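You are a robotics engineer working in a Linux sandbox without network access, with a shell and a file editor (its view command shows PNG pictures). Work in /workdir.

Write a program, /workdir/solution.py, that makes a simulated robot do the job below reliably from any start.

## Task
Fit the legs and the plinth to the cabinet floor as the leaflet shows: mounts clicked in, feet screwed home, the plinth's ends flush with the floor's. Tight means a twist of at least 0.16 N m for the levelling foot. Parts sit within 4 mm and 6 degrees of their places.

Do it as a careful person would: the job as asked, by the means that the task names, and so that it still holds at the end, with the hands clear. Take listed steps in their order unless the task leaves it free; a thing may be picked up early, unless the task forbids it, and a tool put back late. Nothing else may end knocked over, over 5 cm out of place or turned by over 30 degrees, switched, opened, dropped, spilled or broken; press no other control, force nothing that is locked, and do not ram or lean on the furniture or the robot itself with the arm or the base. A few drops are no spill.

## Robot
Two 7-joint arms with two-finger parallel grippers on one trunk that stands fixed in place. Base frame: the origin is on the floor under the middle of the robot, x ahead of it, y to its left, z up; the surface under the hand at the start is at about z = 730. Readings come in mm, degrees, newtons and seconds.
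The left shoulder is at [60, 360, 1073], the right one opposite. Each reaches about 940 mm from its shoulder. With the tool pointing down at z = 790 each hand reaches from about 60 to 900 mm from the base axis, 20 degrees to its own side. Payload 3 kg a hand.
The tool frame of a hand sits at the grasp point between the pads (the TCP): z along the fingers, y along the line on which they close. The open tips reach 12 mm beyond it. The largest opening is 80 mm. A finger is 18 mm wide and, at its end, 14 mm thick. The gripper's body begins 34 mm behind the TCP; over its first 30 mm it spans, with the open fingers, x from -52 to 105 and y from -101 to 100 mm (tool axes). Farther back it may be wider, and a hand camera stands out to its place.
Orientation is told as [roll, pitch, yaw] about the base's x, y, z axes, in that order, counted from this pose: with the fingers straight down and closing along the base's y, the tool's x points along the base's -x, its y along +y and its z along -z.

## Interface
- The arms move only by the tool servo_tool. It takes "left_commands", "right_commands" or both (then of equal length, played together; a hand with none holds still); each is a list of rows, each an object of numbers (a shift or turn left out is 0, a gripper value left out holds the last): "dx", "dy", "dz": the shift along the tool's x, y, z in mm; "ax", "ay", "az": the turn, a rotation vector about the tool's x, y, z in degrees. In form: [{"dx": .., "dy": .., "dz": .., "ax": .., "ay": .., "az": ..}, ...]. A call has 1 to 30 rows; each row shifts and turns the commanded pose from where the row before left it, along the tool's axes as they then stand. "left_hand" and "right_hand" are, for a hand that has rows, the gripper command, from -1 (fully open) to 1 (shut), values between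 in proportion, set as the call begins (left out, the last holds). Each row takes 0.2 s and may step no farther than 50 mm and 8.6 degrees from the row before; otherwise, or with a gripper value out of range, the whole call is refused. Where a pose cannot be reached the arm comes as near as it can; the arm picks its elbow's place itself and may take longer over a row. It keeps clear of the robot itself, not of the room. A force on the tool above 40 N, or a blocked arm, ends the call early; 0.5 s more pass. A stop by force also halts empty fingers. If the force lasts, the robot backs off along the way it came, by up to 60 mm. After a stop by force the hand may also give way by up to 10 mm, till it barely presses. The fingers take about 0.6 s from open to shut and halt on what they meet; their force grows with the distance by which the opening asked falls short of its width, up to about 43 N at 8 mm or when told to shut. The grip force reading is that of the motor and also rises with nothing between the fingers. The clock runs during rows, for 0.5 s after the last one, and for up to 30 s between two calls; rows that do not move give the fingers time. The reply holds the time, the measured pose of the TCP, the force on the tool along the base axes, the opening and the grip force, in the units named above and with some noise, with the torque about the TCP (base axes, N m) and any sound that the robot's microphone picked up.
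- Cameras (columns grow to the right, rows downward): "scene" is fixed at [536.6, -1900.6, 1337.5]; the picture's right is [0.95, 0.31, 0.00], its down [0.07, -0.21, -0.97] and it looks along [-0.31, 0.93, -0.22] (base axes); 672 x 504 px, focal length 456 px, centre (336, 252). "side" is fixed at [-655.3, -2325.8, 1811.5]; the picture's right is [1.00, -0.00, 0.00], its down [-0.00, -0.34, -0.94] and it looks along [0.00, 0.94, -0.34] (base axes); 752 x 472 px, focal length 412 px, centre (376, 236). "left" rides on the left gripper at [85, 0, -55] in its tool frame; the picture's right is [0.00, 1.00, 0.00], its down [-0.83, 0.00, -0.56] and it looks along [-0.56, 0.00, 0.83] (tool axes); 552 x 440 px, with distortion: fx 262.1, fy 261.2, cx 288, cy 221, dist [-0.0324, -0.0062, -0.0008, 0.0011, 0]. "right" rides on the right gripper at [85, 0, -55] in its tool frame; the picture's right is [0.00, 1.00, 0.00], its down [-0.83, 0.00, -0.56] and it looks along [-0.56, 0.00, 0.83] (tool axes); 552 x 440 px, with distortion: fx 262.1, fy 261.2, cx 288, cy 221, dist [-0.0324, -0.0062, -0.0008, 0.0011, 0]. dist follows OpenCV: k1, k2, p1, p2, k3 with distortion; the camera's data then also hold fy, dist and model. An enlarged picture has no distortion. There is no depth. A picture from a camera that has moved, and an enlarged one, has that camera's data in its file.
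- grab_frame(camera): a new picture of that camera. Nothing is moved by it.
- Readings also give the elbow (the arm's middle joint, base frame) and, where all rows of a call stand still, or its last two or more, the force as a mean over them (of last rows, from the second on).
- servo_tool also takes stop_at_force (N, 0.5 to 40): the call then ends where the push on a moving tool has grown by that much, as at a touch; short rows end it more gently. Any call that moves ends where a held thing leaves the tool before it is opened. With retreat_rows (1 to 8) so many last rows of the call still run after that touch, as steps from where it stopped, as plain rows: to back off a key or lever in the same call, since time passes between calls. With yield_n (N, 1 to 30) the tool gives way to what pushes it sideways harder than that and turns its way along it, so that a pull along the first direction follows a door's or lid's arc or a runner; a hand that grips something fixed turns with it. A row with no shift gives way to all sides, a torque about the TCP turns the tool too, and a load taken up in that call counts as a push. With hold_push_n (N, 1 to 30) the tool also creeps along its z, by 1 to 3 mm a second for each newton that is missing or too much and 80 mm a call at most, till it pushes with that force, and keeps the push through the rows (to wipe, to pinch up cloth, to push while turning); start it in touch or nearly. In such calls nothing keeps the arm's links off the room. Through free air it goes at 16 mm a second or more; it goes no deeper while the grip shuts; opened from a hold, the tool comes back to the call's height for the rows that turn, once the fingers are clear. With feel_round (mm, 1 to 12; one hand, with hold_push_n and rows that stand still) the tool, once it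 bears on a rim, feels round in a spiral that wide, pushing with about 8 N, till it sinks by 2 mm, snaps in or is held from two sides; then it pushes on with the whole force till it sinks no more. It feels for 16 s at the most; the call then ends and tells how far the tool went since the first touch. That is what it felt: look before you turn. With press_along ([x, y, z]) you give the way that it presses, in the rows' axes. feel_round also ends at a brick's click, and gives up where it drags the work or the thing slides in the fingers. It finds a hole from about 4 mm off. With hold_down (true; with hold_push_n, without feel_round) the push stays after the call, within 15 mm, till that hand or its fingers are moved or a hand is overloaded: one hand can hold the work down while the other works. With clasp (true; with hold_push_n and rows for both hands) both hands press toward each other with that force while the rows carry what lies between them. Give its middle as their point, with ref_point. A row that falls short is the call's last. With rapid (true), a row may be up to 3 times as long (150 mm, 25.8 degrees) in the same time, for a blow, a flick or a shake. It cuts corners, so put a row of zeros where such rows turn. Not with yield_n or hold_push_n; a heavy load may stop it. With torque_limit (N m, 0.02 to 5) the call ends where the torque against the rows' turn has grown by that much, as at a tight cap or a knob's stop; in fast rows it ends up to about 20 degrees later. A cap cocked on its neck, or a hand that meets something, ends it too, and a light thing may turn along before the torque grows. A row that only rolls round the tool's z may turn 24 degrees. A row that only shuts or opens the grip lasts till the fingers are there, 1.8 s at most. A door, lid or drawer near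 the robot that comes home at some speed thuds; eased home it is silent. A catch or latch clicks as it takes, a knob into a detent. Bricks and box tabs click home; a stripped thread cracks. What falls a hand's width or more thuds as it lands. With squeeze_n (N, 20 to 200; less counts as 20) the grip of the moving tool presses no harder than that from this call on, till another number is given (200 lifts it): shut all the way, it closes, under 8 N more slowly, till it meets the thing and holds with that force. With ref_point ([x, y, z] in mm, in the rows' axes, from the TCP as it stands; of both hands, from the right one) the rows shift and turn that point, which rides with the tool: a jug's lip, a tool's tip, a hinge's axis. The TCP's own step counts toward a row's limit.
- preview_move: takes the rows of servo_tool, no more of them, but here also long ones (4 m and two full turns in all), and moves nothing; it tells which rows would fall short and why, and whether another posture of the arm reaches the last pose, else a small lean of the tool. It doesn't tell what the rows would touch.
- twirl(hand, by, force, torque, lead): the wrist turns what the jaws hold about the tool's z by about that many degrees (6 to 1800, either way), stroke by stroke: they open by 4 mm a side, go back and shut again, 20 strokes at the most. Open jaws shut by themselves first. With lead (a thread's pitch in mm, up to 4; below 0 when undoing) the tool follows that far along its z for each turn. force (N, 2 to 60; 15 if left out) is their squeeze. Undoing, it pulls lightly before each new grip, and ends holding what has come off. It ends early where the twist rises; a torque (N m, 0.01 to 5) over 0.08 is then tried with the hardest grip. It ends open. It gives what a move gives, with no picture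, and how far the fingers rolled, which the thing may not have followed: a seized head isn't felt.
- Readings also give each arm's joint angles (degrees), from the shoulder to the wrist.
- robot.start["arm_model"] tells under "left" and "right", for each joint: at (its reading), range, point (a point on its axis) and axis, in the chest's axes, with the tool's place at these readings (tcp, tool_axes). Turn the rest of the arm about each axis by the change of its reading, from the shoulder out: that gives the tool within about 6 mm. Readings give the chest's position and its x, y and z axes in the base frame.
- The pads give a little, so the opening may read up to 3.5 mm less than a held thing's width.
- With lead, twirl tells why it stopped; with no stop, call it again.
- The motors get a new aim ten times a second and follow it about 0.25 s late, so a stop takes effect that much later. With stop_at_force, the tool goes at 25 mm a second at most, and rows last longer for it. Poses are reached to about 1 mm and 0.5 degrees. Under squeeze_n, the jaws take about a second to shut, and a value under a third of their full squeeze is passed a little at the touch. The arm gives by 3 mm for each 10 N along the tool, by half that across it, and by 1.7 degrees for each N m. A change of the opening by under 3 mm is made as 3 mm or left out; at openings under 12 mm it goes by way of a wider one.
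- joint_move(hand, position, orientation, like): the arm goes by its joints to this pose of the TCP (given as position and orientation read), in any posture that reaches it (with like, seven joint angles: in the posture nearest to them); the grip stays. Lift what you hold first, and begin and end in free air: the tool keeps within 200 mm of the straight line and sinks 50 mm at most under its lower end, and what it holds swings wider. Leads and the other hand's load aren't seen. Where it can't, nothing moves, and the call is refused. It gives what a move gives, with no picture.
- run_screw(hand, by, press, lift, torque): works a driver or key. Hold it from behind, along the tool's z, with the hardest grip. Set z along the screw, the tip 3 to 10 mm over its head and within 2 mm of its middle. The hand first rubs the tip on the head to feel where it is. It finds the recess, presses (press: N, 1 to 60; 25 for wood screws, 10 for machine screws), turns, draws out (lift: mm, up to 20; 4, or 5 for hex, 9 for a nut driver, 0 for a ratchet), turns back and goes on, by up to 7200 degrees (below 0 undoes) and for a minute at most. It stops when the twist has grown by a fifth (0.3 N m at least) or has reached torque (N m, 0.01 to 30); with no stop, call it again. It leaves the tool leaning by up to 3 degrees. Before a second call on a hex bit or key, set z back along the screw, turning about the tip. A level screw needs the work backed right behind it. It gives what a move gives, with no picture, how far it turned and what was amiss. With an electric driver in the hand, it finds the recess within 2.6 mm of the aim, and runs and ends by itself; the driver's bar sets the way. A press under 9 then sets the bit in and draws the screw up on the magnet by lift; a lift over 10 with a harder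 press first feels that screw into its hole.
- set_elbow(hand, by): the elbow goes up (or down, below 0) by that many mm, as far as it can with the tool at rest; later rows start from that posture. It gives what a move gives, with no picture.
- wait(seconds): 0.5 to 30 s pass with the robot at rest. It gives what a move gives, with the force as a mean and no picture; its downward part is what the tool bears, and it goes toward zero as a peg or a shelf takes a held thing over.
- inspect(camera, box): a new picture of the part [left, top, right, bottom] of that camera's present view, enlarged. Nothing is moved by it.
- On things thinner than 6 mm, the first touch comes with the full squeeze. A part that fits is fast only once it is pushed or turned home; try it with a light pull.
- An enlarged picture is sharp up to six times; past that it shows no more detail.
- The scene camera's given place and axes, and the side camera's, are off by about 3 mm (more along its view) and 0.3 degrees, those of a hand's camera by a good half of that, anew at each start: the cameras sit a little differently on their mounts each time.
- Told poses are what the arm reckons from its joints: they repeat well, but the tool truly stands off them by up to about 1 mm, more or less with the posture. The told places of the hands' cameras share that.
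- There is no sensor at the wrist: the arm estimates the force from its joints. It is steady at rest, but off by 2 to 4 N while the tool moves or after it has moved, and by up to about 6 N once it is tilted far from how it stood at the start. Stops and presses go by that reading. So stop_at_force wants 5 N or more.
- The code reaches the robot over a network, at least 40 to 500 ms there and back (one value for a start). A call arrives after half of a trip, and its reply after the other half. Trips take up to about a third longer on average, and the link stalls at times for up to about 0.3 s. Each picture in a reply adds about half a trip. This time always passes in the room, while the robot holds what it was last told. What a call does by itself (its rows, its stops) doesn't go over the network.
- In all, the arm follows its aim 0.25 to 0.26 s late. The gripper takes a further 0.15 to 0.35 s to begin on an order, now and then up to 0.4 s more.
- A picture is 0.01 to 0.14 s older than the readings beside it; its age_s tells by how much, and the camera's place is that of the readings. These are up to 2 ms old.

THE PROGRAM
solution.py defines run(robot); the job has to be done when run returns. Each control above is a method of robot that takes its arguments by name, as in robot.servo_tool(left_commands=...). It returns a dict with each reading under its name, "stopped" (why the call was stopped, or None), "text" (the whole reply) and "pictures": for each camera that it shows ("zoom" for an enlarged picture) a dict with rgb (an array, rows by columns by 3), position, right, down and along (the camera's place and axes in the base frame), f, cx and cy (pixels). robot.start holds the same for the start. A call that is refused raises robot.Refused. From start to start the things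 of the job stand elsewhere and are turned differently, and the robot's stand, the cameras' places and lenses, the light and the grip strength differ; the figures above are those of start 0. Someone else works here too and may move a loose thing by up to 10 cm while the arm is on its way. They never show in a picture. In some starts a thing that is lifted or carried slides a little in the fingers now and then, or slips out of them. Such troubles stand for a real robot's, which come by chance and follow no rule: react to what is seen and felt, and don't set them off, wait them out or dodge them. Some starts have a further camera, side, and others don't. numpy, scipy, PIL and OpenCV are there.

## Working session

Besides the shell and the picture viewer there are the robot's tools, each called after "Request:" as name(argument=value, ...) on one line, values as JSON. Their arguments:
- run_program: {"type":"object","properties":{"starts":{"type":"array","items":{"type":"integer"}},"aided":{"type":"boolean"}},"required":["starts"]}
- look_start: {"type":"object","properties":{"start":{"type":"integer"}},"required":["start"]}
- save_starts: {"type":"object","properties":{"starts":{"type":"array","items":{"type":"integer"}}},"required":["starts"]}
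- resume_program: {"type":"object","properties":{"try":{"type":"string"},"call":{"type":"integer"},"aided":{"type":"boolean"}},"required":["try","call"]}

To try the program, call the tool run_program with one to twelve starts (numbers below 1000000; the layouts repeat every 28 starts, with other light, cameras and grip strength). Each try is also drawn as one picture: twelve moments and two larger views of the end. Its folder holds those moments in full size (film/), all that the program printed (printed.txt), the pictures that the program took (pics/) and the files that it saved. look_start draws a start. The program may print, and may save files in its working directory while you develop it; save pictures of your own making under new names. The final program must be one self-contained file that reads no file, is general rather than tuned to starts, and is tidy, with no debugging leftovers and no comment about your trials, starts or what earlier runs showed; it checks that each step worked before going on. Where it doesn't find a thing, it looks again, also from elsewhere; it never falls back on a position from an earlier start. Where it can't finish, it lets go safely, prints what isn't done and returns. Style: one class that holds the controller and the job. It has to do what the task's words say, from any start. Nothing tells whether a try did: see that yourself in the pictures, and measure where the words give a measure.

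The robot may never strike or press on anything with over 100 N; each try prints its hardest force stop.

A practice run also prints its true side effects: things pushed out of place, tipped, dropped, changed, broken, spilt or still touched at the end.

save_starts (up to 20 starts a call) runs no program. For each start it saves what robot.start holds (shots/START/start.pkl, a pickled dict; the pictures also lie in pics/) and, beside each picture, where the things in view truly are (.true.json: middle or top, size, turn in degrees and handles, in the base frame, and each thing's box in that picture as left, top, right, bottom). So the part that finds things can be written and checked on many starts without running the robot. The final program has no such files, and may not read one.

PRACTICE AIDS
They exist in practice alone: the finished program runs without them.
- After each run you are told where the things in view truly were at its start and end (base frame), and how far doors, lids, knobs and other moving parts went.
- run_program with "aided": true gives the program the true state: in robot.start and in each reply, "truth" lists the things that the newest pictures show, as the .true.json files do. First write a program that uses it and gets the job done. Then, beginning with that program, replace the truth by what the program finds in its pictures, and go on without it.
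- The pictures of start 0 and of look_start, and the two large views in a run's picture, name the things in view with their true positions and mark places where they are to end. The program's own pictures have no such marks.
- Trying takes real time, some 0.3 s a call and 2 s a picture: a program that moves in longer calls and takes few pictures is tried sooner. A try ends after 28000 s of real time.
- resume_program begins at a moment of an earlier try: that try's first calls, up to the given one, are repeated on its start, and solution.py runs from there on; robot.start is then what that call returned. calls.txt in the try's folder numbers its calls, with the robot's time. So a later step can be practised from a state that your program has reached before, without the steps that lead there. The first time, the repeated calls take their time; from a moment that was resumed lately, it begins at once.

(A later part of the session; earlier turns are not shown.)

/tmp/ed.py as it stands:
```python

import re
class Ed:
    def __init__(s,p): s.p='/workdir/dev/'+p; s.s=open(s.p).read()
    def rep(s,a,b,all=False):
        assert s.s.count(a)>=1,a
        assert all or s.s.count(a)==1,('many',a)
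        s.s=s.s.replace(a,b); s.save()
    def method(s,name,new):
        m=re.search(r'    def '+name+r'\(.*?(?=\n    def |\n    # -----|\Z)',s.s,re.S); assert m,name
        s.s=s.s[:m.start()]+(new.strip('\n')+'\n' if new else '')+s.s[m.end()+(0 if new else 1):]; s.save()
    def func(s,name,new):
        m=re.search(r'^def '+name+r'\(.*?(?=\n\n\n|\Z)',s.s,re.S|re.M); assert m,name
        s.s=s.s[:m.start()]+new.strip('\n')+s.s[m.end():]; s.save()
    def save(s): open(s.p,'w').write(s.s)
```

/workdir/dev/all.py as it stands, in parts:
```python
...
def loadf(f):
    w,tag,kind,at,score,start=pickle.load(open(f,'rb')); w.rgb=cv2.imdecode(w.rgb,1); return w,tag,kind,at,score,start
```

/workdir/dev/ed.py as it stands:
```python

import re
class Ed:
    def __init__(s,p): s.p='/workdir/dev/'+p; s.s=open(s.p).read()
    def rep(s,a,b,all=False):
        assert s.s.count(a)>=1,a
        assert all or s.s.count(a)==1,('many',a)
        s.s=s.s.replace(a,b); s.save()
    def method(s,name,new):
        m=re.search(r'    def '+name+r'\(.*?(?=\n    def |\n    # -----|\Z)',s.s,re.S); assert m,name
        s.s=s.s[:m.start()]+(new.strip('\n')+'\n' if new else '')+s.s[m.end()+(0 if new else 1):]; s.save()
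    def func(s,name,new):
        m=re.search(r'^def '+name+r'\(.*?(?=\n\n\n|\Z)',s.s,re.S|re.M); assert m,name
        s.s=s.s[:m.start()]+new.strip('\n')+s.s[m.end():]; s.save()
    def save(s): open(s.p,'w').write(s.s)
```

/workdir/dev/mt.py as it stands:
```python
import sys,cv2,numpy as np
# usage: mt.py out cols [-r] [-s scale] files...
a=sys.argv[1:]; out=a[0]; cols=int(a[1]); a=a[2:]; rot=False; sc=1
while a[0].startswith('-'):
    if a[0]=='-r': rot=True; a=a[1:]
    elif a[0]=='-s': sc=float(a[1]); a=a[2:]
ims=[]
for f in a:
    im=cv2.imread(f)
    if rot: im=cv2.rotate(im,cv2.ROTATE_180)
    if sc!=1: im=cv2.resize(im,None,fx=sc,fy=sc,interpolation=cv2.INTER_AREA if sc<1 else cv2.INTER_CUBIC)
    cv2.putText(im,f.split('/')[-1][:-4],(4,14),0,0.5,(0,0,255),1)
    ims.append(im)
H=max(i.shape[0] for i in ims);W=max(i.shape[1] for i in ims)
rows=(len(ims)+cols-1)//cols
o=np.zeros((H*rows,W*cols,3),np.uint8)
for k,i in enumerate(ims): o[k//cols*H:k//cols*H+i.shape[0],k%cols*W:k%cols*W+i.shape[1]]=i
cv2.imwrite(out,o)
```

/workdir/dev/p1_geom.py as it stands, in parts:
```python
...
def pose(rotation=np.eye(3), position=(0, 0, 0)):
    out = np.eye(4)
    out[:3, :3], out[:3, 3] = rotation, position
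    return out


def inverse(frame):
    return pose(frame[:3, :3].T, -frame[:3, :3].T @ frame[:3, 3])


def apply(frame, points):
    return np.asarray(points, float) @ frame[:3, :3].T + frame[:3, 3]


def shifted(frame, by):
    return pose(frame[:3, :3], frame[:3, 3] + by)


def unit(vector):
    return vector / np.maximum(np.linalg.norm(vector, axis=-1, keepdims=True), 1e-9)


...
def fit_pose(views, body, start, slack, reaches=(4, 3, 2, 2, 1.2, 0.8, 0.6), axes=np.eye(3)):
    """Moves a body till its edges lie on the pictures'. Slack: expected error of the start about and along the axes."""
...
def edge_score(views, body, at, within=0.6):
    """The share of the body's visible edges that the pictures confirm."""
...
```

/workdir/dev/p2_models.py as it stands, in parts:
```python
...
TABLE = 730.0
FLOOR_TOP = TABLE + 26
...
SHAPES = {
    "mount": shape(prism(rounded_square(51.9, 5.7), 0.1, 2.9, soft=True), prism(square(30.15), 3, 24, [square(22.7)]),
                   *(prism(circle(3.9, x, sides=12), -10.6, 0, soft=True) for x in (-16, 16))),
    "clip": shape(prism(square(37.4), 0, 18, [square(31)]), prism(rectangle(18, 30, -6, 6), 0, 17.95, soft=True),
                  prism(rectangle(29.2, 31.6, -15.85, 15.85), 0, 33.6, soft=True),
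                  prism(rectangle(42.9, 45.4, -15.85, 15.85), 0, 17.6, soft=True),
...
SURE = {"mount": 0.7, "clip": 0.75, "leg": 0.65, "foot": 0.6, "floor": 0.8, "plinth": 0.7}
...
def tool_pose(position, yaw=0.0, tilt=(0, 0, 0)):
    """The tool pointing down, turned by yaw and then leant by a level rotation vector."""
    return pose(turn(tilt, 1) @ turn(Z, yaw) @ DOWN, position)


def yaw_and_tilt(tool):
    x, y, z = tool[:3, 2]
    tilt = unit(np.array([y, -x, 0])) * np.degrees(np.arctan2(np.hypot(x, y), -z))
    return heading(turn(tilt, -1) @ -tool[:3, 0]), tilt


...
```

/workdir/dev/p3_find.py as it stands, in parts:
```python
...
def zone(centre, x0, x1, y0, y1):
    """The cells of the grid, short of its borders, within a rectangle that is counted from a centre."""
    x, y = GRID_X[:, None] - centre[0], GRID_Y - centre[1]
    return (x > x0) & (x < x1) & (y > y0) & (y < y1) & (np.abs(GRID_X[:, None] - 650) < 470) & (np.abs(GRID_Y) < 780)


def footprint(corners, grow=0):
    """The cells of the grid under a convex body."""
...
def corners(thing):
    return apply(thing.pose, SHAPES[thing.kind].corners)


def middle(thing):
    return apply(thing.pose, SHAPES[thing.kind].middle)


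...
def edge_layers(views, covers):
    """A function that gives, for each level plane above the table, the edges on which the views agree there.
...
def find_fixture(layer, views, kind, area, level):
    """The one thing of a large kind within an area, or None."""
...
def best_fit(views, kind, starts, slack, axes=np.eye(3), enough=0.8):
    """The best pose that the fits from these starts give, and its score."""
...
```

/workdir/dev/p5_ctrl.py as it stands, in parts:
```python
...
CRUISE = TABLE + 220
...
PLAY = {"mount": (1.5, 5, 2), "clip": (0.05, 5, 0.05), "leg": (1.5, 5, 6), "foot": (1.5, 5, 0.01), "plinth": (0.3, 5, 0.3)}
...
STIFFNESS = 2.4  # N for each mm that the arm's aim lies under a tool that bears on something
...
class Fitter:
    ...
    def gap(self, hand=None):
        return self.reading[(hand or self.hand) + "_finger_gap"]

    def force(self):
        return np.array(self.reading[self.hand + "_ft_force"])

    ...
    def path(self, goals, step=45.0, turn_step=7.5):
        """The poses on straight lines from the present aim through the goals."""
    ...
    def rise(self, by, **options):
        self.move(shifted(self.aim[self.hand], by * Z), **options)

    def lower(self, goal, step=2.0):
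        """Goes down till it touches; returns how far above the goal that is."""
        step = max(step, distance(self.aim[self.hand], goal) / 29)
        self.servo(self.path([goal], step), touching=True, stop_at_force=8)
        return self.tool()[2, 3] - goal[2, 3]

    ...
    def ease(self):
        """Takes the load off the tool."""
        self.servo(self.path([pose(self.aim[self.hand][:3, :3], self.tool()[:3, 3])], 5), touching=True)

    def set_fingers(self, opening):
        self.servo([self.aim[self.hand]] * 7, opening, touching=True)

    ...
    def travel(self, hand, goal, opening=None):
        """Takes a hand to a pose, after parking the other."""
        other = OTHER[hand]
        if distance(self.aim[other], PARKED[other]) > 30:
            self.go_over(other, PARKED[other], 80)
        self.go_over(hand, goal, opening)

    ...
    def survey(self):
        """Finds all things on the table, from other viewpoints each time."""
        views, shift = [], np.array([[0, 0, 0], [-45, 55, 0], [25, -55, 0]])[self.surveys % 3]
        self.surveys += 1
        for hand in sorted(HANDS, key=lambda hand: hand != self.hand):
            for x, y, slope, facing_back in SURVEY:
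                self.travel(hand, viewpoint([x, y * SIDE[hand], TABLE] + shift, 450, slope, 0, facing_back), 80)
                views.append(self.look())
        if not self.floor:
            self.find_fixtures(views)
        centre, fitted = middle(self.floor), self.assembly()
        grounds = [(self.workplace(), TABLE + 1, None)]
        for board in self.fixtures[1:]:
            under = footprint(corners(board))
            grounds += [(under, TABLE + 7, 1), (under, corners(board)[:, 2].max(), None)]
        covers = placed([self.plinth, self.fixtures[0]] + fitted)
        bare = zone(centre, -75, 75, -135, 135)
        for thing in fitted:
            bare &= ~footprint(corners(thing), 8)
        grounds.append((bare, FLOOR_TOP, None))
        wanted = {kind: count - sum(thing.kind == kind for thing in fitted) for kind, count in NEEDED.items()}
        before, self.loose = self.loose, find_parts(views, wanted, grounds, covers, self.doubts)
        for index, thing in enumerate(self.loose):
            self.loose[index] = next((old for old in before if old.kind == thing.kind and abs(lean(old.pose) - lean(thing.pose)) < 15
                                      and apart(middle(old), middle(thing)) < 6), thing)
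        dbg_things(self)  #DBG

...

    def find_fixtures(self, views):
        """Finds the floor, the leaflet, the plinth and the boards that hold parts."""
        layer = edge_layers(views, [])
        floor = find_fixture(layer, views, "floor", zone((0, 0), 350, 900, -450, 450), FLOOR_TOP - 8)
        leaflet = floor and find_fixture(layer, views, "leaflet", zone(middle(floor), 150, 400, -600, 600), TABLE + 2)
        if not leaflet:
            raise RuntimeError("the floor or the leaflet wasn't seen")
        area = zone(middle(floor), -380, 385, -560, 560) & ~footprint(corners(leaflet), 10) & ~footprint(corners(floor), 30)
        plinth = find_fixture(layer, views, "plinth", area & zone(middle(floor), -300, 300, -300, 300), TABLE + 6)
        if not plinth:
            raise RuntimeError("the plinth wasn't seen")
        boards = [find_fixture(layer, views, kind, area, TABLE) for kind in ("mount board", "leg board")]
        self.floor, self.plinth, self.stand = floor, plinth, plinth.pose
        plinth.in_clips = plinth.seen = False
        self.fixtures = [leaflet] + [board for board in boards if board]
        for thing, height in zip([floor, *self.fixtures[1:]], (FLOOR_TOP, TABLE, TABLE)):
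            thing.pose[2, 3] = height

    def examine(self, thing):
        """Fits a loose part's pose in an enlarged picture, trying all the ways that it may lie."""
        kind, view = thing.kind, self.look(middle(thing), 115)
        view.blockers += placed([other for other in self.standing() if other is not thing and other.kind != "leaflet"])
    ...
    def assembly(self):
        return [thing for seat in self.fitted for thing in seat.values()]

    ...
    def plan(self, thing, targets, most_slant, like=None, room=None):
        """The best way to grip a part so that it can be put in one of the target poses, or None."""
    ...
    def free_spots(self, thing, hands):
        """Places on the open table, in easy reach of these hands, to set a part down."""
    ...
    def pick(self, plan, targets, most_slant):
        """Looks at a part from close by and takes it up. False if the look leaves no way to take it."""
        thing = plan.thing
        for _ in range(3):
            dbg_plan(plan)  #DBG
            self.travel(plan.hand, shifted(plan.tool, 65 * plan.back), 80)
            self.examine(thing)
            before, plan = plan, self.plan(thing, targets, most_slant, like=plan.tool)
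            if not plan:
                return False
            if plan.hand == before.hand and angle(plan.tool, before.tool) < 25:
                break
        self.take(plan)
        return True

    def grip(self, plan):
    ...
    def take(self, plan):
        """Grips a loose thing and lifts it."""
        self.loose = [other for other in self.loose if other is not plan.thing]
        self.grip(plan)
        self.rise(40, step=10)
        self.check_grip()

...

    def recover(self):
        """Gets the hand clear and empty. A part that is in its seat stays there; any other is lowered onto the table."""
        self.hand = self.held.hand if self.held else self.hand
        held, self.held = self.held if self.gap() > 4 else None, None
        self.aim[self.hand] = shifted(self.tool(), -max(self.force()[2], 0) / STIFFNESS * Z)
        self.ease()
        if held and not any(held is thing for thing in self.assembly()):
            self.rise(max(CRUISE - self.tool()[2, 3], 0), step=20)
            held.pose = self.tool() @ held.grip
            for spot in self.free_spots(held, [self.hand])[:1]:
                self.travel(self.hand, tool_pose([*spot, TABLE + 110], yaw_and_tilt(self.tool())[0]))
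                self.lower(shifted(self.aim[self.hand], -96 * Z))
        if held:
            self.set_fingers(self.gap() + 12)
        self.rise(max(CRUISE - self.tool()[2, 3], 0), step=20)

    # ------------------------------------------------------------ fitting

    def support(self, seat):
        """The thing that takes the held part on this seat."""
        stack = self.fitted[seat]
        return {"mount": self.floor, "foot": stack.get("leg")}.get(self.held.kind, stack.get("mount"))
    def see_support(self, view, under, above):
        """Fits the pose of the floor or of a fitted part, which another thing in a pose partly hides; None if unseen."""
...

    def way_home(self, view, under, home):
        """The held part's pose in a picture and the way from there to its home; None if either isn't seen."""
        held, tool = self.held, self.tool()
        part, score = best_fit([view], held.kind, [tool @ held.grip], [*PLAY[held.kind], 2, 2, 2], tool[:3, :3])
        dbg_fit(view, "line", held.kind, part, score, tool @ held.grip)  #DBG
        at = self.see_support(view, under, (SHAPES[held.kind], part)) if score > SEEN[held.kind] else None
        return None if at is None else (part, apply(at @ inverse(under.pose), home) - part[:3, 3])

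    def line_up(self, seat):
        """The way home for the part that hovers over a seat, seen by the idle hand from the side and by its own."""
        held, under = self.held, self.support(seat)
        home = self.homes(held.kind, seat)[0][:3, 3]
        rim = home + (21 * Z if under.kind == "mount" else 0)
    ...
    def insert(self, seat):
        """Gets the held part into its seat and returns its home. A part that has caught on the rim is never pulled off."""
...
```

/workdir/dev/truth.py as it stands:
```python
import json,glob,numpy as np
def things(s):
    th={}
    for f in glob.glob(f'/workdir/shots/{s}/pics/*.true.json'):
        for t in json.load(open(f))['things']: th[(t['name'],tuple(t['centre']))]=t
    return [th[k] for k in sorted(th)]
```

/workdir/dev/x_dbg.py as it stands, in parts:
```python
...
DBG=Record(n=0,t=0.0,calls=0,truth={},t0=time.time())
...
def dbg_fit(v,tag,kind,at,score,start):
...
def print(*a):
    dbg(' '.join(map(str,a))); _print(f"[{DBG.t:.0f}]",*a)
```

```bash
cd /workdir && head -40 runs/030_start0/log.txt; python3 dev/mt.py /tmp/m.png 4 -s 0.7 runs/030_start0/f0{14,15,17,18,20,21,23,24,26,27,28,29}.jpg
```

```text
[    0s] pick clip [472.0, 468.0, 748.0] lean 0 left yaw -12 tilt 0 z 745.8 cost 2.4 real 0
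[  275s]   f001 examine clip 0.93 d[-1.7, 0.6, -0.3] r[-0.0, -0.1, -0.3]
[  288s]   f002 held clip 0.83 d[-0.3, -0.5, -0.8] r[-0.0, -3.2, 0.0]
[  288s]   f003 seat mount 0.90 d[1.4, -2.3, -0.7] r[-0.0, -0.1, -0.1]
[  290s]   f004 held clip 0.87 d[-0.1, -0.0, -0.4] r[-0.0, -0.2, -0.0]
[  290s]   f005 line clip 0.87 d[-0.0, -0.0, -0.0] r[-0.0, 0.0, -0.0]
[  290s]   f006 seat mount 0.32 d[4.0, -2.2, -0.5] r[-0.0, -0.0, 0.0]
[  295s]   f007 line clip 0.84 d[0.6, 0.3, 0.5] r[-0.0, 0.4, -0.0]
[  295s]   f008 seat mount 0.93 d[1.1, 2.1, 0.3] r[0.0, 0.0, -0.1]
[  295s] way [-0.28 -0.   -4.95]
[  297s]   hover 0 miss [ 0.1  -0.1  -0.05] [ 0.   -0.43 -0.08]
[  300s] bear [-0.16  0.22 17.75] [ 3.3  0.1 10. ]
[  302s] enter clip [-0.21  0.2  -0.55] (rim 21.0) [-7.9  6.  31.4]
[  305s] pressed [-0.11  0.18 -0.55] [-4.6  2.1 27.2] 
[  315s]   f009 fitted clip 0.81 d[-0.4, 0.0, -0.4] r[0.1, 0.2, -0.1]
[  315s] pick clip [393.0, 269.0, 747.0] lean 0 right yaw 132 tilt 7 z 745.3 cost 3.9 real 51
[  325s]   f010 examine clip 0.91 d[-1.4, 0.3, -0.4] r[0.1, 0.0, 2.8]
[  340s]   f011 held clip 0.89 d[0.2, -0.2, 0.8] r[-0.0, -0.1, 0.0]
[  340s]   f012 seat mount 0.84 d[2.9, -1.4, -1.4] r[-0.1, 0.2, -0.0]
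[  342s]   f013 held clip 0.92 d[0.1, -0.2, 0.1] r[-0.0, -0.1, 0.0]
[  342s]   f014 line clip 0.89 d[-0.0, -0.0, 0.1] r[-0.0, -0.3, 0.0]
[  342s]   f015 seat mount 0.99 d[2.8, -1.7, -0.4] r[-0.0, -0.0, 0.0]
[  346s]   f016 line clip 0.49 d[-0.3, 0.1, 0.1] r[-0.0, -0.1, -0.0]
[  348s]   f017 line clip 0.61 d[-1.7, -3.2, 0.5] r[0.0, -0.6, -0.0]
[  348s]   f018 seat mount 0.89 d[-0.5, -1.1, 0.4] r[0.0, -0.2, -0.0]
[  348s] way [-2.32  0.26 -5.19]
[  361s]   hover 7 miss [ 0.07  0.03 -0.19] [-0.19 -0.22  0.15]
[  365s] bear [-0.27  0.52 21.99] [ 0.9  1.2 14.4]
[  367s] enter clip [-0.08  0.69 21.89] (rim 21.0) [-4.  -5.3 28.9]
[  370s]   f019 held clip 0.91 d[-0.4, 0.0, 0.3] r[-0.0, 0.6, 0.0]
[  370s]   f020 line clip 0.91 d[-0.0, 0.0, 0.0] r[-0.0, 0.0, 0.0]
[  370s]   f021 seat mount 0.14 d[-3.1, -0.9, 0.9] r[-0.0, 0.0, 0.0]
[  373s]   f022 line clip 0.47 d[-0.3, 0.3, 0.4] r[-0.0, -0.0, -0.0]
[  375s]   f023 line clip 0.69 d[-2.2, -1.6, -0.6] r[0.0, -0.6, 0.0]
[  375s]   f024 seat mount 0.86 d[-0.2, -2.3, -0.2] r[-0.0, -0.1, 0.0]
[  375s] way [ 2.92  0.02 -2.18]
[  379s]   hover 1 miss [ 0.08 -0.06  0.62] [-0.09 -0.15  0.16]
[  382s] bear [-0.3   0.1  21.18] [ 1.1 -0.1 13.8]
[  384s] enter clip [-0.1   0.36 21.18] (rim 21.0) [-3.1 -3.8 30.2]
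[  387s]   f025 held clip 0.92 d[0.3, 0.2, 0.2] r[-0.0, 0.6, 0.0]
```

View /tmp/m.png

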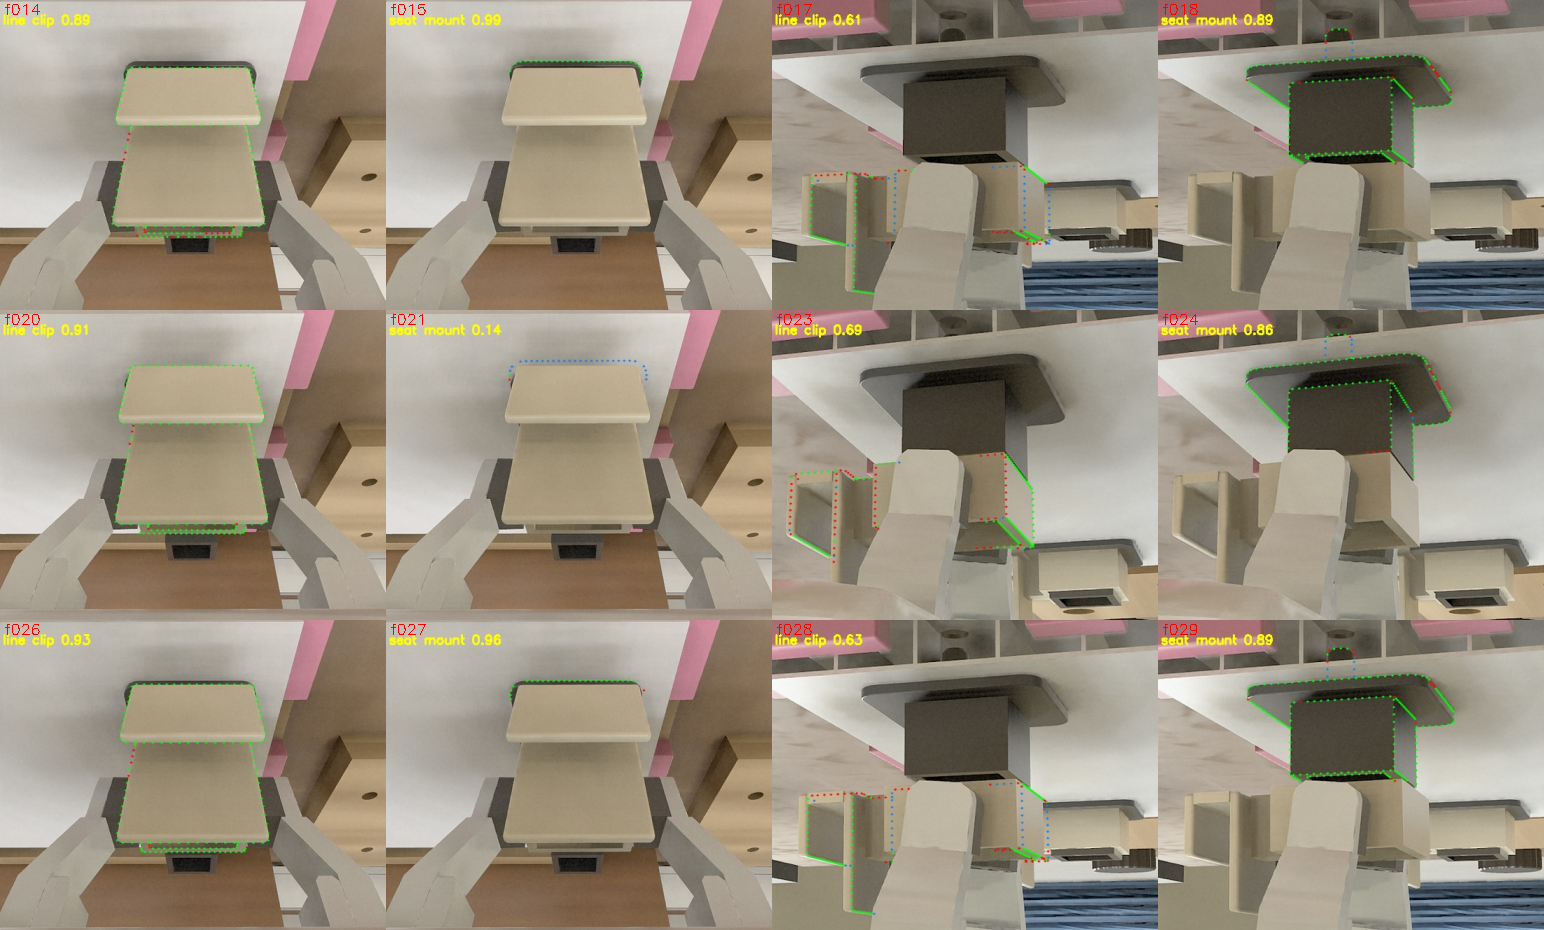

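```bash
cd /workdir && cat dev/all.py && cat > /tmp/t1.py <<'P'
exec(open('/workdir/dev/all.py').read())
for n in (7,16,17,22,23,28,33):
    v,tag,kind,at,score,start=loadf('030_start0',n)
    across=unit(np.cross(Z,v.pose[:3,2]))
    out=[]
    for a,dz in product((0,2.3,-2.3,4.6,-4.6),(0,2.3,-2.3)):
        s=shifted(start,a*across+dz*Z)
        f=fit_pose([v],SHAPES[kind],s,[0.05,5,0.05,2,2,2],(6,4,3,2,2,1.2,0.8,0.6),np.c_[start[:3,0],start[:3,1],start[:3,2]])
        f2=fit_pose([v],SHAPES[kind],s,[0.05,5,0.05,2,2,2],(2,2,1.2,0.8,0.6),np.c_[start[:3,0],start[:3,1],start[:3,2]])
        out.append((a,dz,round(edge_score([v],SHAPES[kind],f),2),round(edge_score([v],SHAPES[kind],f2),2),np.round((f2-start)[:3,3],1).tolist()))
    print(n,score); 
    for o in out: print('   ',o)
P
python3 /tmp/t1.py
```

```text
import glob,json,pickle,time,sys
DEBUG=0
exec(compile("".join(open(f).read() for f in sorted(glob.glob("/workdir/dev/p[0-8]_*.py"))),"/workdir/solution.py","exec"))
sys.path.insert(0,'/workdir/dev')
from truth import things as true_things
KIND={'leg mount':'mount','plinth clip':'clip','cabinet leg':'leg','levelling foot':'foot','plinth board':'plinth'}
def true_parts(s):
    out=[]
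    for t in true_things(s%28):
        k=KIND.get(t['name'])
        if k:
            R=turn(Z,t['yaw']-90*(k=='clip')+90*(k=='plinth')); c=np.array(t['centre'])
            out.append(Record(kind=k,centre=c,tilt=t['tilt'],pose=pose(R,c-R@SHAPES[k].middle),yaw=t['yaw']))
    return out
def load_view(f):
    d=json.load(open(f[:-4]+'.json')); d['rgb']=cv2.imread(f)[:,:,::-1].copy(); return make_view(d)
def survey_views(run,skip=0):
    fs=sorted(f for f in glob.glob(f'/workdir/runs/{run}/pics/*.png') if ('left' in f or 'right' in f) and '/000_' not in f)[skip:skip+8]
    out=[]
    for f in fs:
        v=load_view(f); v.hand='left' if 'left' in f else 'right'
        v.blockers=[(box_body(np.vstack([finger_boxes(80),PALM_BOXES[:1]])),v.pose@inverse(CAMERA))]
        out.append(v)
    return out
def ps(T): return f"{np.round(T[:3,3],1)} yaw {heading(T[:3,0]):.1f} lean {lean(T):.1f}"
def sheet(ims,cols,out,sc=1):
    H=max(i.shape[0] for i in ims);W=max(i.shape[1] for i in ims); rows=(len(ims)+cols-1)//cols
    o=np.zeros((H*rows,W*cols,3),np.uint8)
    for k,i in enumerate(ims): o[k//cols*H:k//cols*H+i.shape[0],k%cols*W:k%cols*W+i.shape[1]]=i
    if sc!=1: o=cv2.resize(o,None,fx=sc,fy=sc,interpolation=cv2.INTER_AREA)
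    cv2.imwrite(out,o)
def loadf(f):
    w,tag,kind,at,score,start=pickle.load(open(f,'rb')); w.rgb=cv2.imdecode(w.rgb,1); return w,tag,kind,at,score,startTraceback (most recent call last):
  File "/tmp/t1.py", line 3, in <module>
    v,tag,kind,at,score,start=loadf('030_start0',n)
                              ~~~~~^^^^^^^^^^^^^^^^
TypeError: loadf() takes 1 positional argument but 2 were given
```

```bash
cd /workdir && sed -i "s#loadf('030_start0',n)#loadf(f'/workdir/runs/030_start0/f{n:03d}.pkl')#" /tmp/t1.py && python3 /tmp/t1.py
```

```text
7 0.8359006340900828
    (0, 0, 0.84, 0.84, [0.5, 0.4, 0.4])
    (0, 2.3, 0.83, 0.64, [0.3, 0.2, 0.8])
    (0, -2.3, 0.61, 0.38, [0.2, -0.6, -2.5])
    (2.3, 0, 0.45, 0.45, [-2.7, 2.0, 0.1])
    (2.3, 2.3, 0.45, 0.31, [-2.7, -1.0, 1.4])
    (2.3, -2.3, 0.31, 0.3, [-2.7, -0.6, -2.7])
    (-2.3, 0, 0.83, 0.54, [2.7, 1.0, 0.3])
    (-2.3, 2.3, 0.84, 0.35, [2.7, 2.1, 2.3])
    (-2.3, -2.3, 0.32, 0.29, [2.2, 1.0, -3.1])
    (4.6, 0, 0.42, 0.34, [-4.1, -1.0, 0.7])
    (4.6, 2.3, 0.36, 0.27, [-4.1, -0.6, 2.6])
    (4.6, -2.3, 0.29, 0.28, [-4.7, 0.5, -3.0])
    (-4.6, 0, 0.6, 0.52, [3.8, 0.4, 0.3])
    (-4.6, 2.3, 0.6, 0.39, [4.2, -1.2, 1.4])
    (-4.6, -2.3, 0.35, 0.27, [4.4, -2.4, -2.4])
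16 0.4893488565960339
    (0, 0, 0.49, 0.5, [0.1, 1.4, 0.3])
    (0, 2.3, 0.45, 0.39, [0.1, -0.3, 2.4])
    (0, -2.3, 0.5, 0.28, [-0.3, -0.6, -3.1])
    (2.3, 0, 0.47, 0.43, [2.1, -0.6, -0.1])
    (2.3, 2.3, 0.39, 0.33, [2.3, 0.0, 2.3])
    (2.3, -2.3, 0.28, 0.31, [2.1, 1.2, -2.7])
    (-2.3, 0, 0.74, 0.74, [-2.1, 2.4, 0.4])
    (-2.3, 2.3, 0.49, 0.48, [-2.6, 0.0, 2.0])
    (-2.3, -2.3, 0.74, 0.42, [-2.3, 2.9, -2.3])
    (4.6, 0, 0.4, 0.4, [4.5, 1.4, 0.3])
    (4.6, 2.3, 0.33, 0.29, [4.5, -0.3, 2.5])
    (4.6, -2.3, 0.32, 0.32, [4.6, 2.1, -2.6])
    (-4.6, 0, 0.73, 0.46, [-5.0, -1.3, -0.2])
    (-4.6, 2.3, 0.47, 0.34, [-4.4, 0.1, 2.0])
    (-4.6, -2.3, 0.73, 0.3, [-5.1, 0.8, -2.7])
17 0.6076109697840407
    (0, 0, 0.61, 0.57, [0.5, 2.1, 0.5])
    (0, 2.3, 0.61, 0.41, [-0.6, -0.7, 1.8])
    (0, -2.3, 0.54, 0.31, [0.3, 1.2, -2.2])
    (2.3, 0, 0.57, 0.41, [2.1, 0.1, 0.5])
    (2.3, 2.3, 0.52, 0.28, [2.6, -0.6, 2.3])
    (2.3, -2.3, 0.34, 0.25, [2.3, -0.5, -2.5])
    (-2.3, 0, 0.86, 0.85, [-2.2, 2.1, 0.4])
    (-2.3, 2.3, 0.84, 0.45, [-2.2, 2.3, 2.3])
    (-2.3, -2.3, 0.85, 0.39, [-2.2, 2.0, -2.1])
    (4.6, 0, 0.42, 0.4, [4.1, -3.4, -0.2])
    (4.6, 2.3, 0.34, 0.35, [3.9, -3.6, 1.8])
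    (4.6, -2.3, 0.27, 0.25, [4.1, -2.6, -2.5])
    (-4.6, 0, 0.85, 0.86, [-2.2, 2.0, 0.4])
    (-4.6, 2.3, 0.46, 0.42, [-2.8, 0.4, 2.9])
    (-4.6, -2.3, 0.85, 0.29, [-4.8, 0.4, -2.4])
22 0.47328230888923206
    (0, 0, 0.47, 0.48, [-0.1, 1.8, 0.7])
    (0, 2.3, 0.47, 0.45, [0.0, 2.2, 2.7])
    (0, -2.3, 0.4, 0.27, [-0.1, 0.3, -1.9])
    (2.3, 0, 0.51, 0.39, [2.1, 0.6, 0.4])
    (2.3, 2.3, 0.4, 0.39, [1.9, 0.1, 2.0])
    (2.3, -2.3, 0.33, 0.29, [2.1, -1.1, -2.1])
    (-2.3, 0, 0.78, 0.78, [-2.3, 2.2, 0.7])
    (-2.3, 2.3, 0.78, 0.5, [-2.5, 0.5, 2.0])
    (-2.3, -2.3, 0.78, 0.42, [-2.4, 2.0, -1.8])
    (4.6, 0, 0.31, 0.33, [4.5, -0.1, 0.2])
    (4.6, 2.3, 0.29, 0.26, [4.6, 0.9, 2.4])
    (4.6, -2.3, 0.29, 0.23, [4.5, -0.5, -2.1])
    (-4.6, 0, 0.78, 0.39, [-5.0, -1.6, 0.1])
    (-4.6, 2.3, 0.42, 0.31, [-5.2, 1.5, 2.0])
    (-4.6, -2.3, 0.78, 0.27, [-5.3, -0.3, -2.2])
23 0.6859639563663876
    (0, 0, 0.69, 0.42, [0.2, 0.4, 0.1])
    (0, 2.3, 0.61, 0.56, [-0.4, -1.7, 1.8])
    (0, -2.3, 0.44, 0.32, [-0.1, -1.0, -1.9])
    (2.3, 0, 0.51, 0.39, [1.7, 0.8, 0.3])
    (2.3, 2.3, 0.46, 0.39, [2.7, 0.4, 2.3])
    (2.3, -2.3, 0.34, 0.17, [2.4, -1.1, -2.2])
    (-2.3, 0, 0.85, 0.88, [-1.4, 2.6, 0.6])
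    (-2.3, 2.3, 0.88, 0.44, [-1.5, 2.2, 2.9])
    (-2.3, -2.3, 0.82, 0.59, [-1.4, 2.6, -0.5])
    (4.6, 0, 0.33, 0.27, [4.3, -0.9, 0.1])
    (4.6, 2.3, 0.36, 0.33, [4.2, -0.1, 2.6])
    (4.6, -2.3, 0.27, 0.19, [4.0, -2.0, -2.5])
    (-4.6, 0, 0.87, 0.38, [-4.6, -0.5, -0.2])
    (-4.6, 2.3, 0.55, 0.28, [-4.7, 1.0, 2.2])
    (-4.6, -2.3, 0.81, 0.37, [-4.2, 1.5, -2.3])
28 0.6297374087794035
    (0, 0, 0.63, 0.56, [-0.7, -1.6, 0.0])
    (0, 2.3, 0.6, 0.39, [0.4, 1.0, 2.4])
    (0, -2.3, 0.54, 0.31, [0.1, 0.2, -2.2])
    (2.3, 0, 0.58, 0.43, [1.5, -0.6, 0.2])
    (2.3, 2.3, 0.56, 0.29, [2.0, -1.4, 2.2])
    (2.3, -2.3, 0.57, 0.24, [2.2, -0.7, -2.4])
    (-2.3, 0, 0.84, 0.84, [-1.8, 2.2, -0.0])
    (-2.3, 2.3, 0.54, 0.43, [-1.7, 2.4, 2.5])
    (-2.3, -2.3, 0.84, 0.43, [-1.8, 2.5, -1.7])
    (4.6, 0, 0.39, 0.38, [4.5, -1.3, 0.0])
    (4.6, 2.3, 0.38, 0.35, [4.4, -3.0, 2.0])
    (4.6, -2.3, 0.37, 0.27, [4.8, -0.8, -2.4])
    (-4.6, 0, 0.84, 0.46, [-4.2, 0.1, -0.0])
    (-4.6, 2.3, 0.42, 0.25, [-4.2, 1.1, 2.5])
    (-4.6, -2.3, 0.84, 0.31, [-3.9, 3.1, -1.5])
33 0.8269872701750437
    (0, 0, 0.83, 0.43, [-0.8, 0.0, -0.1])
    (0, 2.3, 0.54, 0.28, [-0.4, -1.1, 2.1])
    (0, -2.3, 0.83, 0.32, [-0.8, 0.7, -1.5])
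    (2.3, 0, 0.38, 0.4, [1.9, -0.6, -0.5])
    (2.3, 2.3, 0.41, 0.37, [2.7, 1.4, 2.3])
    (2.3, -2.3, 0.36, 0.29, [2.6, 0.0, -2.3])
    (-2.3, 0, 0.83, 0.83, [-2.4, 1.4, -0.3])
    (-2.3, 2.3, 0.76, 0.52, [-2.4, 1.4, 1.7])
    (-2.3, -2.3, 0.83, 0.42, [-2.3, 1.3, -1.9])
    (4.6, 0, 0.36, 0.39, [3.8, 2.9, 0.1])
    (4.6, 2.3, 0.42, 0.45, [3.9, 3.0, 2.5])
    (4.6, -2.3, 0.36, 0.37, [4.2, 2.1, -1.7])
    (-4.6, 0, 0.83, 0.54, [-4.6, -1.0, -0.3])
    (-4.6, 2.3, 0.8, 0.37, [-4.3, -1.9, 2.0])
    (-4.6, -2.3, 0.55, 0.26, [-4.5, -0.5, -2.2])
```

```bash
cd /workdir && python3 - <<'P'
import sys
sys.path.insert(0,'/workdir/dev')
from ed import Ed
e=Ed('p5_ctrl.py')
e.method('way_home','''
    def way_home(self, view, under, home):
        """The held part's pose in a picture and the way from there to its home; None if either isn't seen."""
        held, tool = self.held, self.tool()
        across, slack = unit(np.cross(Z, view.pose[:3, 2])), [*PLAY[held.kind], 2, 2, 2]
        starts = [shifted(tool @ held.grip, aside * across) for aside in (0, 2.3, -2.3, 4.6, -4.6)]
        part = best_fit([view], held.kind, starts, slack, tool[:3, :3])[0]
        part, score = best_fit([view], held.kind, [part], slack, tool[:3, :3])
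        dbg_fit(view, "line", held.kind, part, score, tool @ held.grip)  #DBG
        at = self.see_support(view, under, (SHAPES[held.kind], part)) if score > SURE[held.kind] - 0.1 else None
        return None if at is None else (part, apply(at @ inverse(under.pose), home) - part[:3, 3])
''')
e.rep('''        if not self.floor:
            self.find_fixtures(views)
        centre,''','''        if not self.floor:
            self.find_fixtures(views)
        elif not self.plinth.in_clips:
            self.plinth.pose = (self.find_plinth(edge_layers(views, []), views, self.floor) or self.plinth).pose
        centre,''')
e.method('find_fixtures','''
    def find_fixtures(self, views):
        """Finds the floor, the leaflet, the plinth and the boards that hold parts."""
        layer = edge_layers(views, [])
        floor = find_fixture(layer, views, "floor", zone((0, 0), 350, 900, -450, 450), FLOOR_TOP - 8)
        leaflet = floor and find_fixture(layer, views, "leaflet", zone(middle(floor), 150, 400, -600, 600), TABLE + 2)
        plinth = leaflet and self.find_plinth(layer, views, floor)
        if not plinth:
            raise RuntimeError("the floor, the leaflet or the plinth wasn't seen")
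        area = zone(middle(floor), -380, 385, -560, 560) & ~footprint(corners(leaflet), 10) & ~footprint(corners(floor), 30)
        boards = [find_fixture(layer, views, kind, area, TABLE) for kind in ("mount board", "leg board")]
        self.floor, self.plinth, self.stand = floor, plinth, plinth.pose
        plinth.in_clips = plinth.seen = False
        self.fixtures = [leaflet] + [board for board in boards if board]
        for thing, height in zip([floor, *self.fixtures[1:]], (FLOOR_TOP, TABLE, TABLE)):
            thing.pose[2, 3] = height

    def find_plinth(self, layer, views, floor):
        area = zone(middle(floor), -300, 300, -300, 300) & ~footprint(corners(floor), 30)
        return find_fixture(layer, views, "plinth", area, TABLE + 6)
''')
e.method('recover','''
    def recover(self):
        """Gets the hand clear and empty. A part that is in its seat stays there; any other is put back or down."""
        self.hand = self.held.hand if self.held else self.hand
        held, self.held = self.held if self.gap() > 4 else None, None
        self.aim[self.hand] = shifted(self.tool(), -max(self.force()[2], 0) / STIFFNESS * Z)
        self.ease()
        if held and not any(held is thing for thing in self.assembly()):
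            self.rise(max(CRUISE - self.tool()[2, 3], 0), step=20)
            held.pose = self.tool() @ held.grip
            if held is self.plinth:
                held.pose, held.in_clips, ends = self.stand, False, [held.taken]
            else:
                ends = [tool_pose([*spot, TABLE + 20], yaw_and_tilt(self.tool())[0]) for spot in self.free_spots(held, [self.hand])]
            for end in ends[:1]:
                self.travel(self.hand, shifted(end, 90 * Z))
                self.lower(shifted(end, -6 * Z))
        if held:
            self.set_fingers(self.gap() + 12)
        self.rise(max(CRUISE - self.tool()[2, 3], 0), step=20)
''')
e=Ed('p6_plinth.py')
e.rep('''        self.take(plan)

    def see_held_plinth''','''        if not plinth.in_clips:
            plinth.taken = plan.tool
        self.take(plan)

    def see_held_plinth''')
P
grep -n "no free way" -B12 runs/018_start25/log.txt | head -60; grep -n "no part" -B6 runs/018_start1/log.txt | head -40
```

```text
3-[   56s] pick mount [485.0, 63.0, 747.0] lean 0 right yaw 87 tilt 0 z 758.2 cost 0.5 real 80
4-[   82s]   f001 examine mount 0.85 d[0.1, 0.2, 1.4] r[0.2, -0.2, -1.1]
5-[   97s]   f002 pegs 0.87 0.20 mount 0.84 d[3.0, -4.7, -0.5] r[-0.2, -0.2, -0.1]
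6-[  103s]   f003 held mount 0.85 d[-1.5, -1.8, 2.3] r[0.0, 0.1, -0.4]
7-[  103s]   f004 seat floor 0.98 d[-2.2, 0.4, 2.5] r[0.0, -0.0, -0.2]
8-[  110s] touch at 0.03 (rim 10.6)
9-[  113s]   servo_tool right [642.6, -261.7, 772.5] F[-10.9, -1.5, 29.9] gap 30.0 snap 
10-[  113s] pressed [ 0.47 -0.16 -1.19] snap
11-[  120s]   f005 fitted mount 0.89 d[0.6, -0.1, -1.3] r[0.0, 0.3, -0.1]
12-[  120s] pick mount [706.0, 58.0, 755.0] lean 0 left yaw -83 tilt 0 z 765.6 cost 1.3 real 150
13-[  132s]   f006 examine mount 0.89 d[-0.3, 0.2, -0.6] r[0.1, 0.1, -0.1]
14-[  148s]   f007 pegs 0.02 0.91 mount 0.84 d[2.7, 1.2, -0.3] r[5.4, 30.3, 84.3]
15:[  148s] Setback: no free way for the hand.
16-[  215s] floor [588.4, -151.4, 756.0] yaw -0.0 lean 0.0 plinth [742.3, -158.1, 737.1] yaw 3.1 lean 0.0
17-[  215s] clip(374,118,748;0.31) clip(594,274,748;0.26) foot(491,-596,748,l38;0.44) foot(400,-92,744;0.44) foot(843,-395,745;0.43) foot(612,-507,746,l37;0.19) leg(905,-324,771;0.30) leg(336,-303,770;0.35) leg(375,-169,770;0.32) leg(703,206,746,l91;0.15) mount(847,-123,749;0.33) mount(291,-97,748;0.28) mount(722,278,748;0.21)
18-[  215s] pick mount [291.0, -97.0, 748.0] lean 0 left yaw -100 tilt 0 z 758.5 cost 0.8 real 229
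19-[  234s]   f008 examine mount 0.95 d[-1.7, -1.9, 0.1] r[0.1, -0.2, 0.1]
20-[  249s]   f009 pegs 0.90 0.03 mount 0.86 d[4.3, 3.4, 0.1] r[0.0, 0.2, -0.2]
21:[  249s] Setback: no free way for the hand.
22-[  316s] floor [588.4, -151.4, 756.0] yaw -0.0 lean 0.0 plinth [742.3, -158.1, 737.1] yaw 3.1 lean 0.0
23-[  316s] clip(374,118,748;0.31) clip(594,274,748;0.26) foot(400,-92,744;0.44) foot(843,-395,745;0.43) foot(488,-594,746;0.35) foot(612,-507,746,l37;0.19) leg(375,-169,770;0.32) leg(336,-303,770;0.35) leg(905,-324,771;0.30) leg(603,-569,770;0.21) mount(293,-94,747;0.29) mount(847,-123,749;0.33) mount(722,278,748;0.21)
24-[  316s] pick mount [293.0, -94.0, 747.0] lean 0 left yaw -100 tilt 0 z 758.0 cost 0.8 real 311
25-[  335s]   f010 examine mount 0.92 d[-0.7, -2.1, 0.8] r[0.0, -0.1, -0.4]
26-[  350s]   f011 pegs 0.81 0.05 mount 0.73 d[4.0, -1.5, 2.3] r[-0.3, -0.4, -0.9]
27:[  350s] Setback: no free way for the hand.
28-[  417s] floor [588.4, -151.4, 756.0] yaw -0.0 lean 0.0 plinth [742.3, -158.1, 737.1] yaw 3.1 lean 0.0
29-[  417s] clip(374,118,748;0.31) clip(594,274,748;0.26) foot(843,-395,745;0.43) foot(400,-92,744;0.44) foot(488,-594,746;0.35) foot(612,-507,746,l37;0.19) leg(375,-169,770;0.32) leg(336,-303,770;0.35) leg(905,-324,771;0.30) leg(603,-569,770;0.21) mount(847,-123,749;0.33) mount(294,-96,748;0.29) mount(722,278,748;0.21)
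30-[  417s] pick mount [294.0, -96.0, 748.0] lean 0 left yaw -99 tilt 0 z 758.5 cost 0.8 real 392
31-[  436s]   f012 examine mount 0.92 d[-1.0, -1.4, 0.4] r[0.1, -0.2, -0.5]
32-[  451s]   f013 pegs 0.88 0.02 mount 0.82 d[4.2, 3.3, 0.5] r[0.4, 0.1, -0.6]
33:[  451s] Setback: no free way for the hand.
32-[  261s]   f019 held mount 0.84 d[1.6, -0.7, -0.7] r[-0.2, 0.2, -0.0]
33-[  261s]   f020 seat floor 0.97 d[0.7, -3.3, -0.0] r[-0.0, -0.0, 0.0]
34-[  267s] touch at 0.53 (rim 10.6)
35-[  270s]   servo_tool left [742.9, 11.8, 773.3] F[-17.3, 9.1, 31.9] gap 30.1 snap 
36-[  270s] pressed [ 1.36  0.24 -0.85] snap
37-[  278s]   f021 fitted mount 0.80 d[0.6, 0.1, -1.7] r[-0.0, 0.4, -0.0]
38:[  278s] Setback: no part that is needed can be gripped.
39-[  325s] floor [687.8, -97.9, 756.0] yaw 0.0 lean 0.0 plinth [820.2, -112.6, 735.6] yaw 1.0 lean 0.0
40-[  325s] clip(498,206,748;0.26) clip(485,111,747;0.28) foot(483,-430,745;0.38) foot(598,-504,744;0.33) foot(518,-112,744;0.35) foot(496,-212,744;0.34) leg(924,-234,771;0.38) leg(777,-478,770;0.33) leg(435,-286,770;0.24) leg(545,-320,770;0.19) mount(686,100,748,l27;0.19)
41:[  325s] Setback: no part that is needed can be gripped.
42-[  380s] floor [687.8, -97.9, 756.0] yaw 0.0 lean 0.0 plinth [820.2, -112.6, 735.6] yaw 1.0 lean 0.0
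43-[  380s] clip(485,111,747;0.28) clip(498,206,748;0.26) foot(483,-430,745;0.38) foot(518,-112,744;0.35) foot(496,-212,744;0.34) foot(598,-504,744;0.33) leg(777,-478,770;0.33) leg(924,-234,771;0.38) leg(435,-286,770;0.24) leg(539,-322,769;0.23) mount(686,100,748,l27;0.19)
44:[  380s] Setback: no part that is needed can be gripped.
45-[  435s] floor [687.8, -97.9, 756.0] yaw 0.0 lean 0.0 plinth [820.2, -112.6, 735.6] yaw 1.0 lean 0.0
46-[  435s] clip(485,111,747;0.28) clip(498,206,748;0.26) foot(483,-430,745;0.38) foot(496,-212,744;0.34) foot(518,-112,744;0.35) foot(598,-504,744;0.33) leg(924,-234,771;0.38) leg(777,-478,770;0.33) leg(435,-286,770;0.24) leg(539,-322,769;0.23) mount(686,100,748,l27;0.19)
47:[  435s] Setback: no part that is needed can be gripped.
48-[  491s] floor [687.8, -97.9, 756.0] yaw 0.0 lean 0.0 plinth [820.2, -112.6, 735.6] yaw 1.0 lean 0.0
49-[  491s] clip(498,206,748;0.26) clip(485,111,747;0.28) foot(598,-504,744;0.33) foot(483,-430,745;0.38) foot(518,-112,744;0.35) foot(496,-212,744;0.34) leg(924,-234,771;0.38) leg(777,-478,770;0.33) leg(435,-286,770;0.24) leg(545,-320,770;0.19) mount(686,100,748,l27;0.19)
50:[  491s] Setback: no part that is needed can be gripped.
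51-[  546s] floor [687.8, -97.9, 756.0] yaw 0.0 lean 0.0 plinth [820.2, -112.6, 735.6] yaw 1.0 lean 0.0
52-[  546s] clip(485,111,747;0.28) clip(498,206,748;0.26) foot(483,-430,745;0.38) foot(518,-112,744;0.35) foot(496,-212,744;0.34) foot(598,-504,744;0.33) leg(777,-478,770;0.33) leg(924,-234,771;0.38) leg(435,-286,770;0.24) leg(539,-322,769;0.22) mount(686,100,748,l27;0.19)
53:[  546s] Setback: no part that is needed can be gripped.
54-[  601s] floor [687.8, -97.9, 756.0] yaw 0.0 lean 0.0 plinth [820.2, -112.6, 735.6] yaw 1.0 lean 0.0
55-[  601s] clip(485,111,747;0.28) clip(498,206,748;0.26) foot(483,-430,745;0.38) foot(518,-112,744;0.35) foot(598,-504,744;0.33) foot(496,-212,744;0.34) leg(924,-234,771;0.38) leg(777,-478,770;0.33) leg(435,-286,770;0.24) leg(539,-322,769;0.22) mount(686,100,748,l27;0.19)
56:[  601s] Setback: no part that is needed can be gripped.
57-[  655s] floor [687.8, -97.9, 756.0] yaw 0.0 lean 0.0 plinth [820.2, -112.6, 735.6] yaw 1.0 lean 0.0
58-[  655s] clip(485,111,747;0.28) clip(498,206,748;0.26) foot(496,-212,744;0.34) foot(518,-112,744;0.35) foot(598,-504,744;0.33) foot(483,-430,745;0.38) leg(924,-234,771;0.38) leg(777,-478,770;0.33) leg(435,-286,770;0.24) leg(545,-320,769;0.20) mount(686,100,748,l27;0.19)
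59:[  655s] Setback: no part that is needed can be gripped.
60-[  710s] floor [687.8, -97.9, 756.0] yaw 0.0 lean 0.0 plinth [820.2, -112.6, 735.6] yaw 1.0 lean 0.0
61-[  710s] clip(485,111,747;0.28) clip(498,206,748;0.26) foot(483,-430,745;0.38) foot(518,-112,744;0.35) foot(496,-212,744;0.34) foot(598,-504,744;0.33) leg(777,-478,770;0.33) leg(924,-234,771;0.38) leg(435,-286,770;0.24) leg(539,-322,770;0.22) mount(686,100,748,l27;0.19)
62:[  710s] Setback: no part that is needed can be gripped.
63-[  765s] floor [687.8, -97.9, 756.0] yaw 0.0 lean 0.0 plinth [820.2, -112.6, 735.6] yaw 1.0 lean 0.0
64-[  765s] clip(485,111,747;0.28) clip(498,206,748;0.26) foot(483,-430,745;0.38) foot(496,-212,744;0.34) foot(518,-112,744;0.35) foot(598,-504,744;0.33) leg(924,-234,771;0.38) leg(777,-478,770;0.33) leg(435,-286,770;0.24) leg(539,-322,770;0.22) mount(686,100,748,l27;0.19)
65:[  765s] Setback: no part that is needed can be gripped.
66-[  819s] floor [687.8, -97.9, 756.0] yaw 0.0 lean 0.0 plinth [820.2, -112.6, 735.6] yaw 1.0 lean 0.0
67-[  819s] clip(498,206,748;0.26) clip(485,111,747;0.28) foot(598,-504,744;0.33) foot(518,-112,744;0.35) foot(496,-212,744;0.34) foot(483,-430,745;0.38) leg(924,-234,771;0.38) leg(777,-478,770;0.33) leg(435,-286,770;0.24) leg(545,-320,770;0.21) mount(686,100,748,l27;0.19)
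68:[  819s] Setback: no part that is needed can be gripped.
--
70-[  873s] clip(485,111,747;0.28) clip(498,206,748;0.26) foot(483,-430,745;0.38) foot(496,-212,744;0.34) foot(518,-112,744;0.35) foot(598,-504,744;0.33) leg(924,-234,771;0.38) leg(777,-478,770;0.33) leg(435,-286,770;0.24) leg(545,-320,770;0.21)
71-[  873s] Setback: no mount was seen.
```

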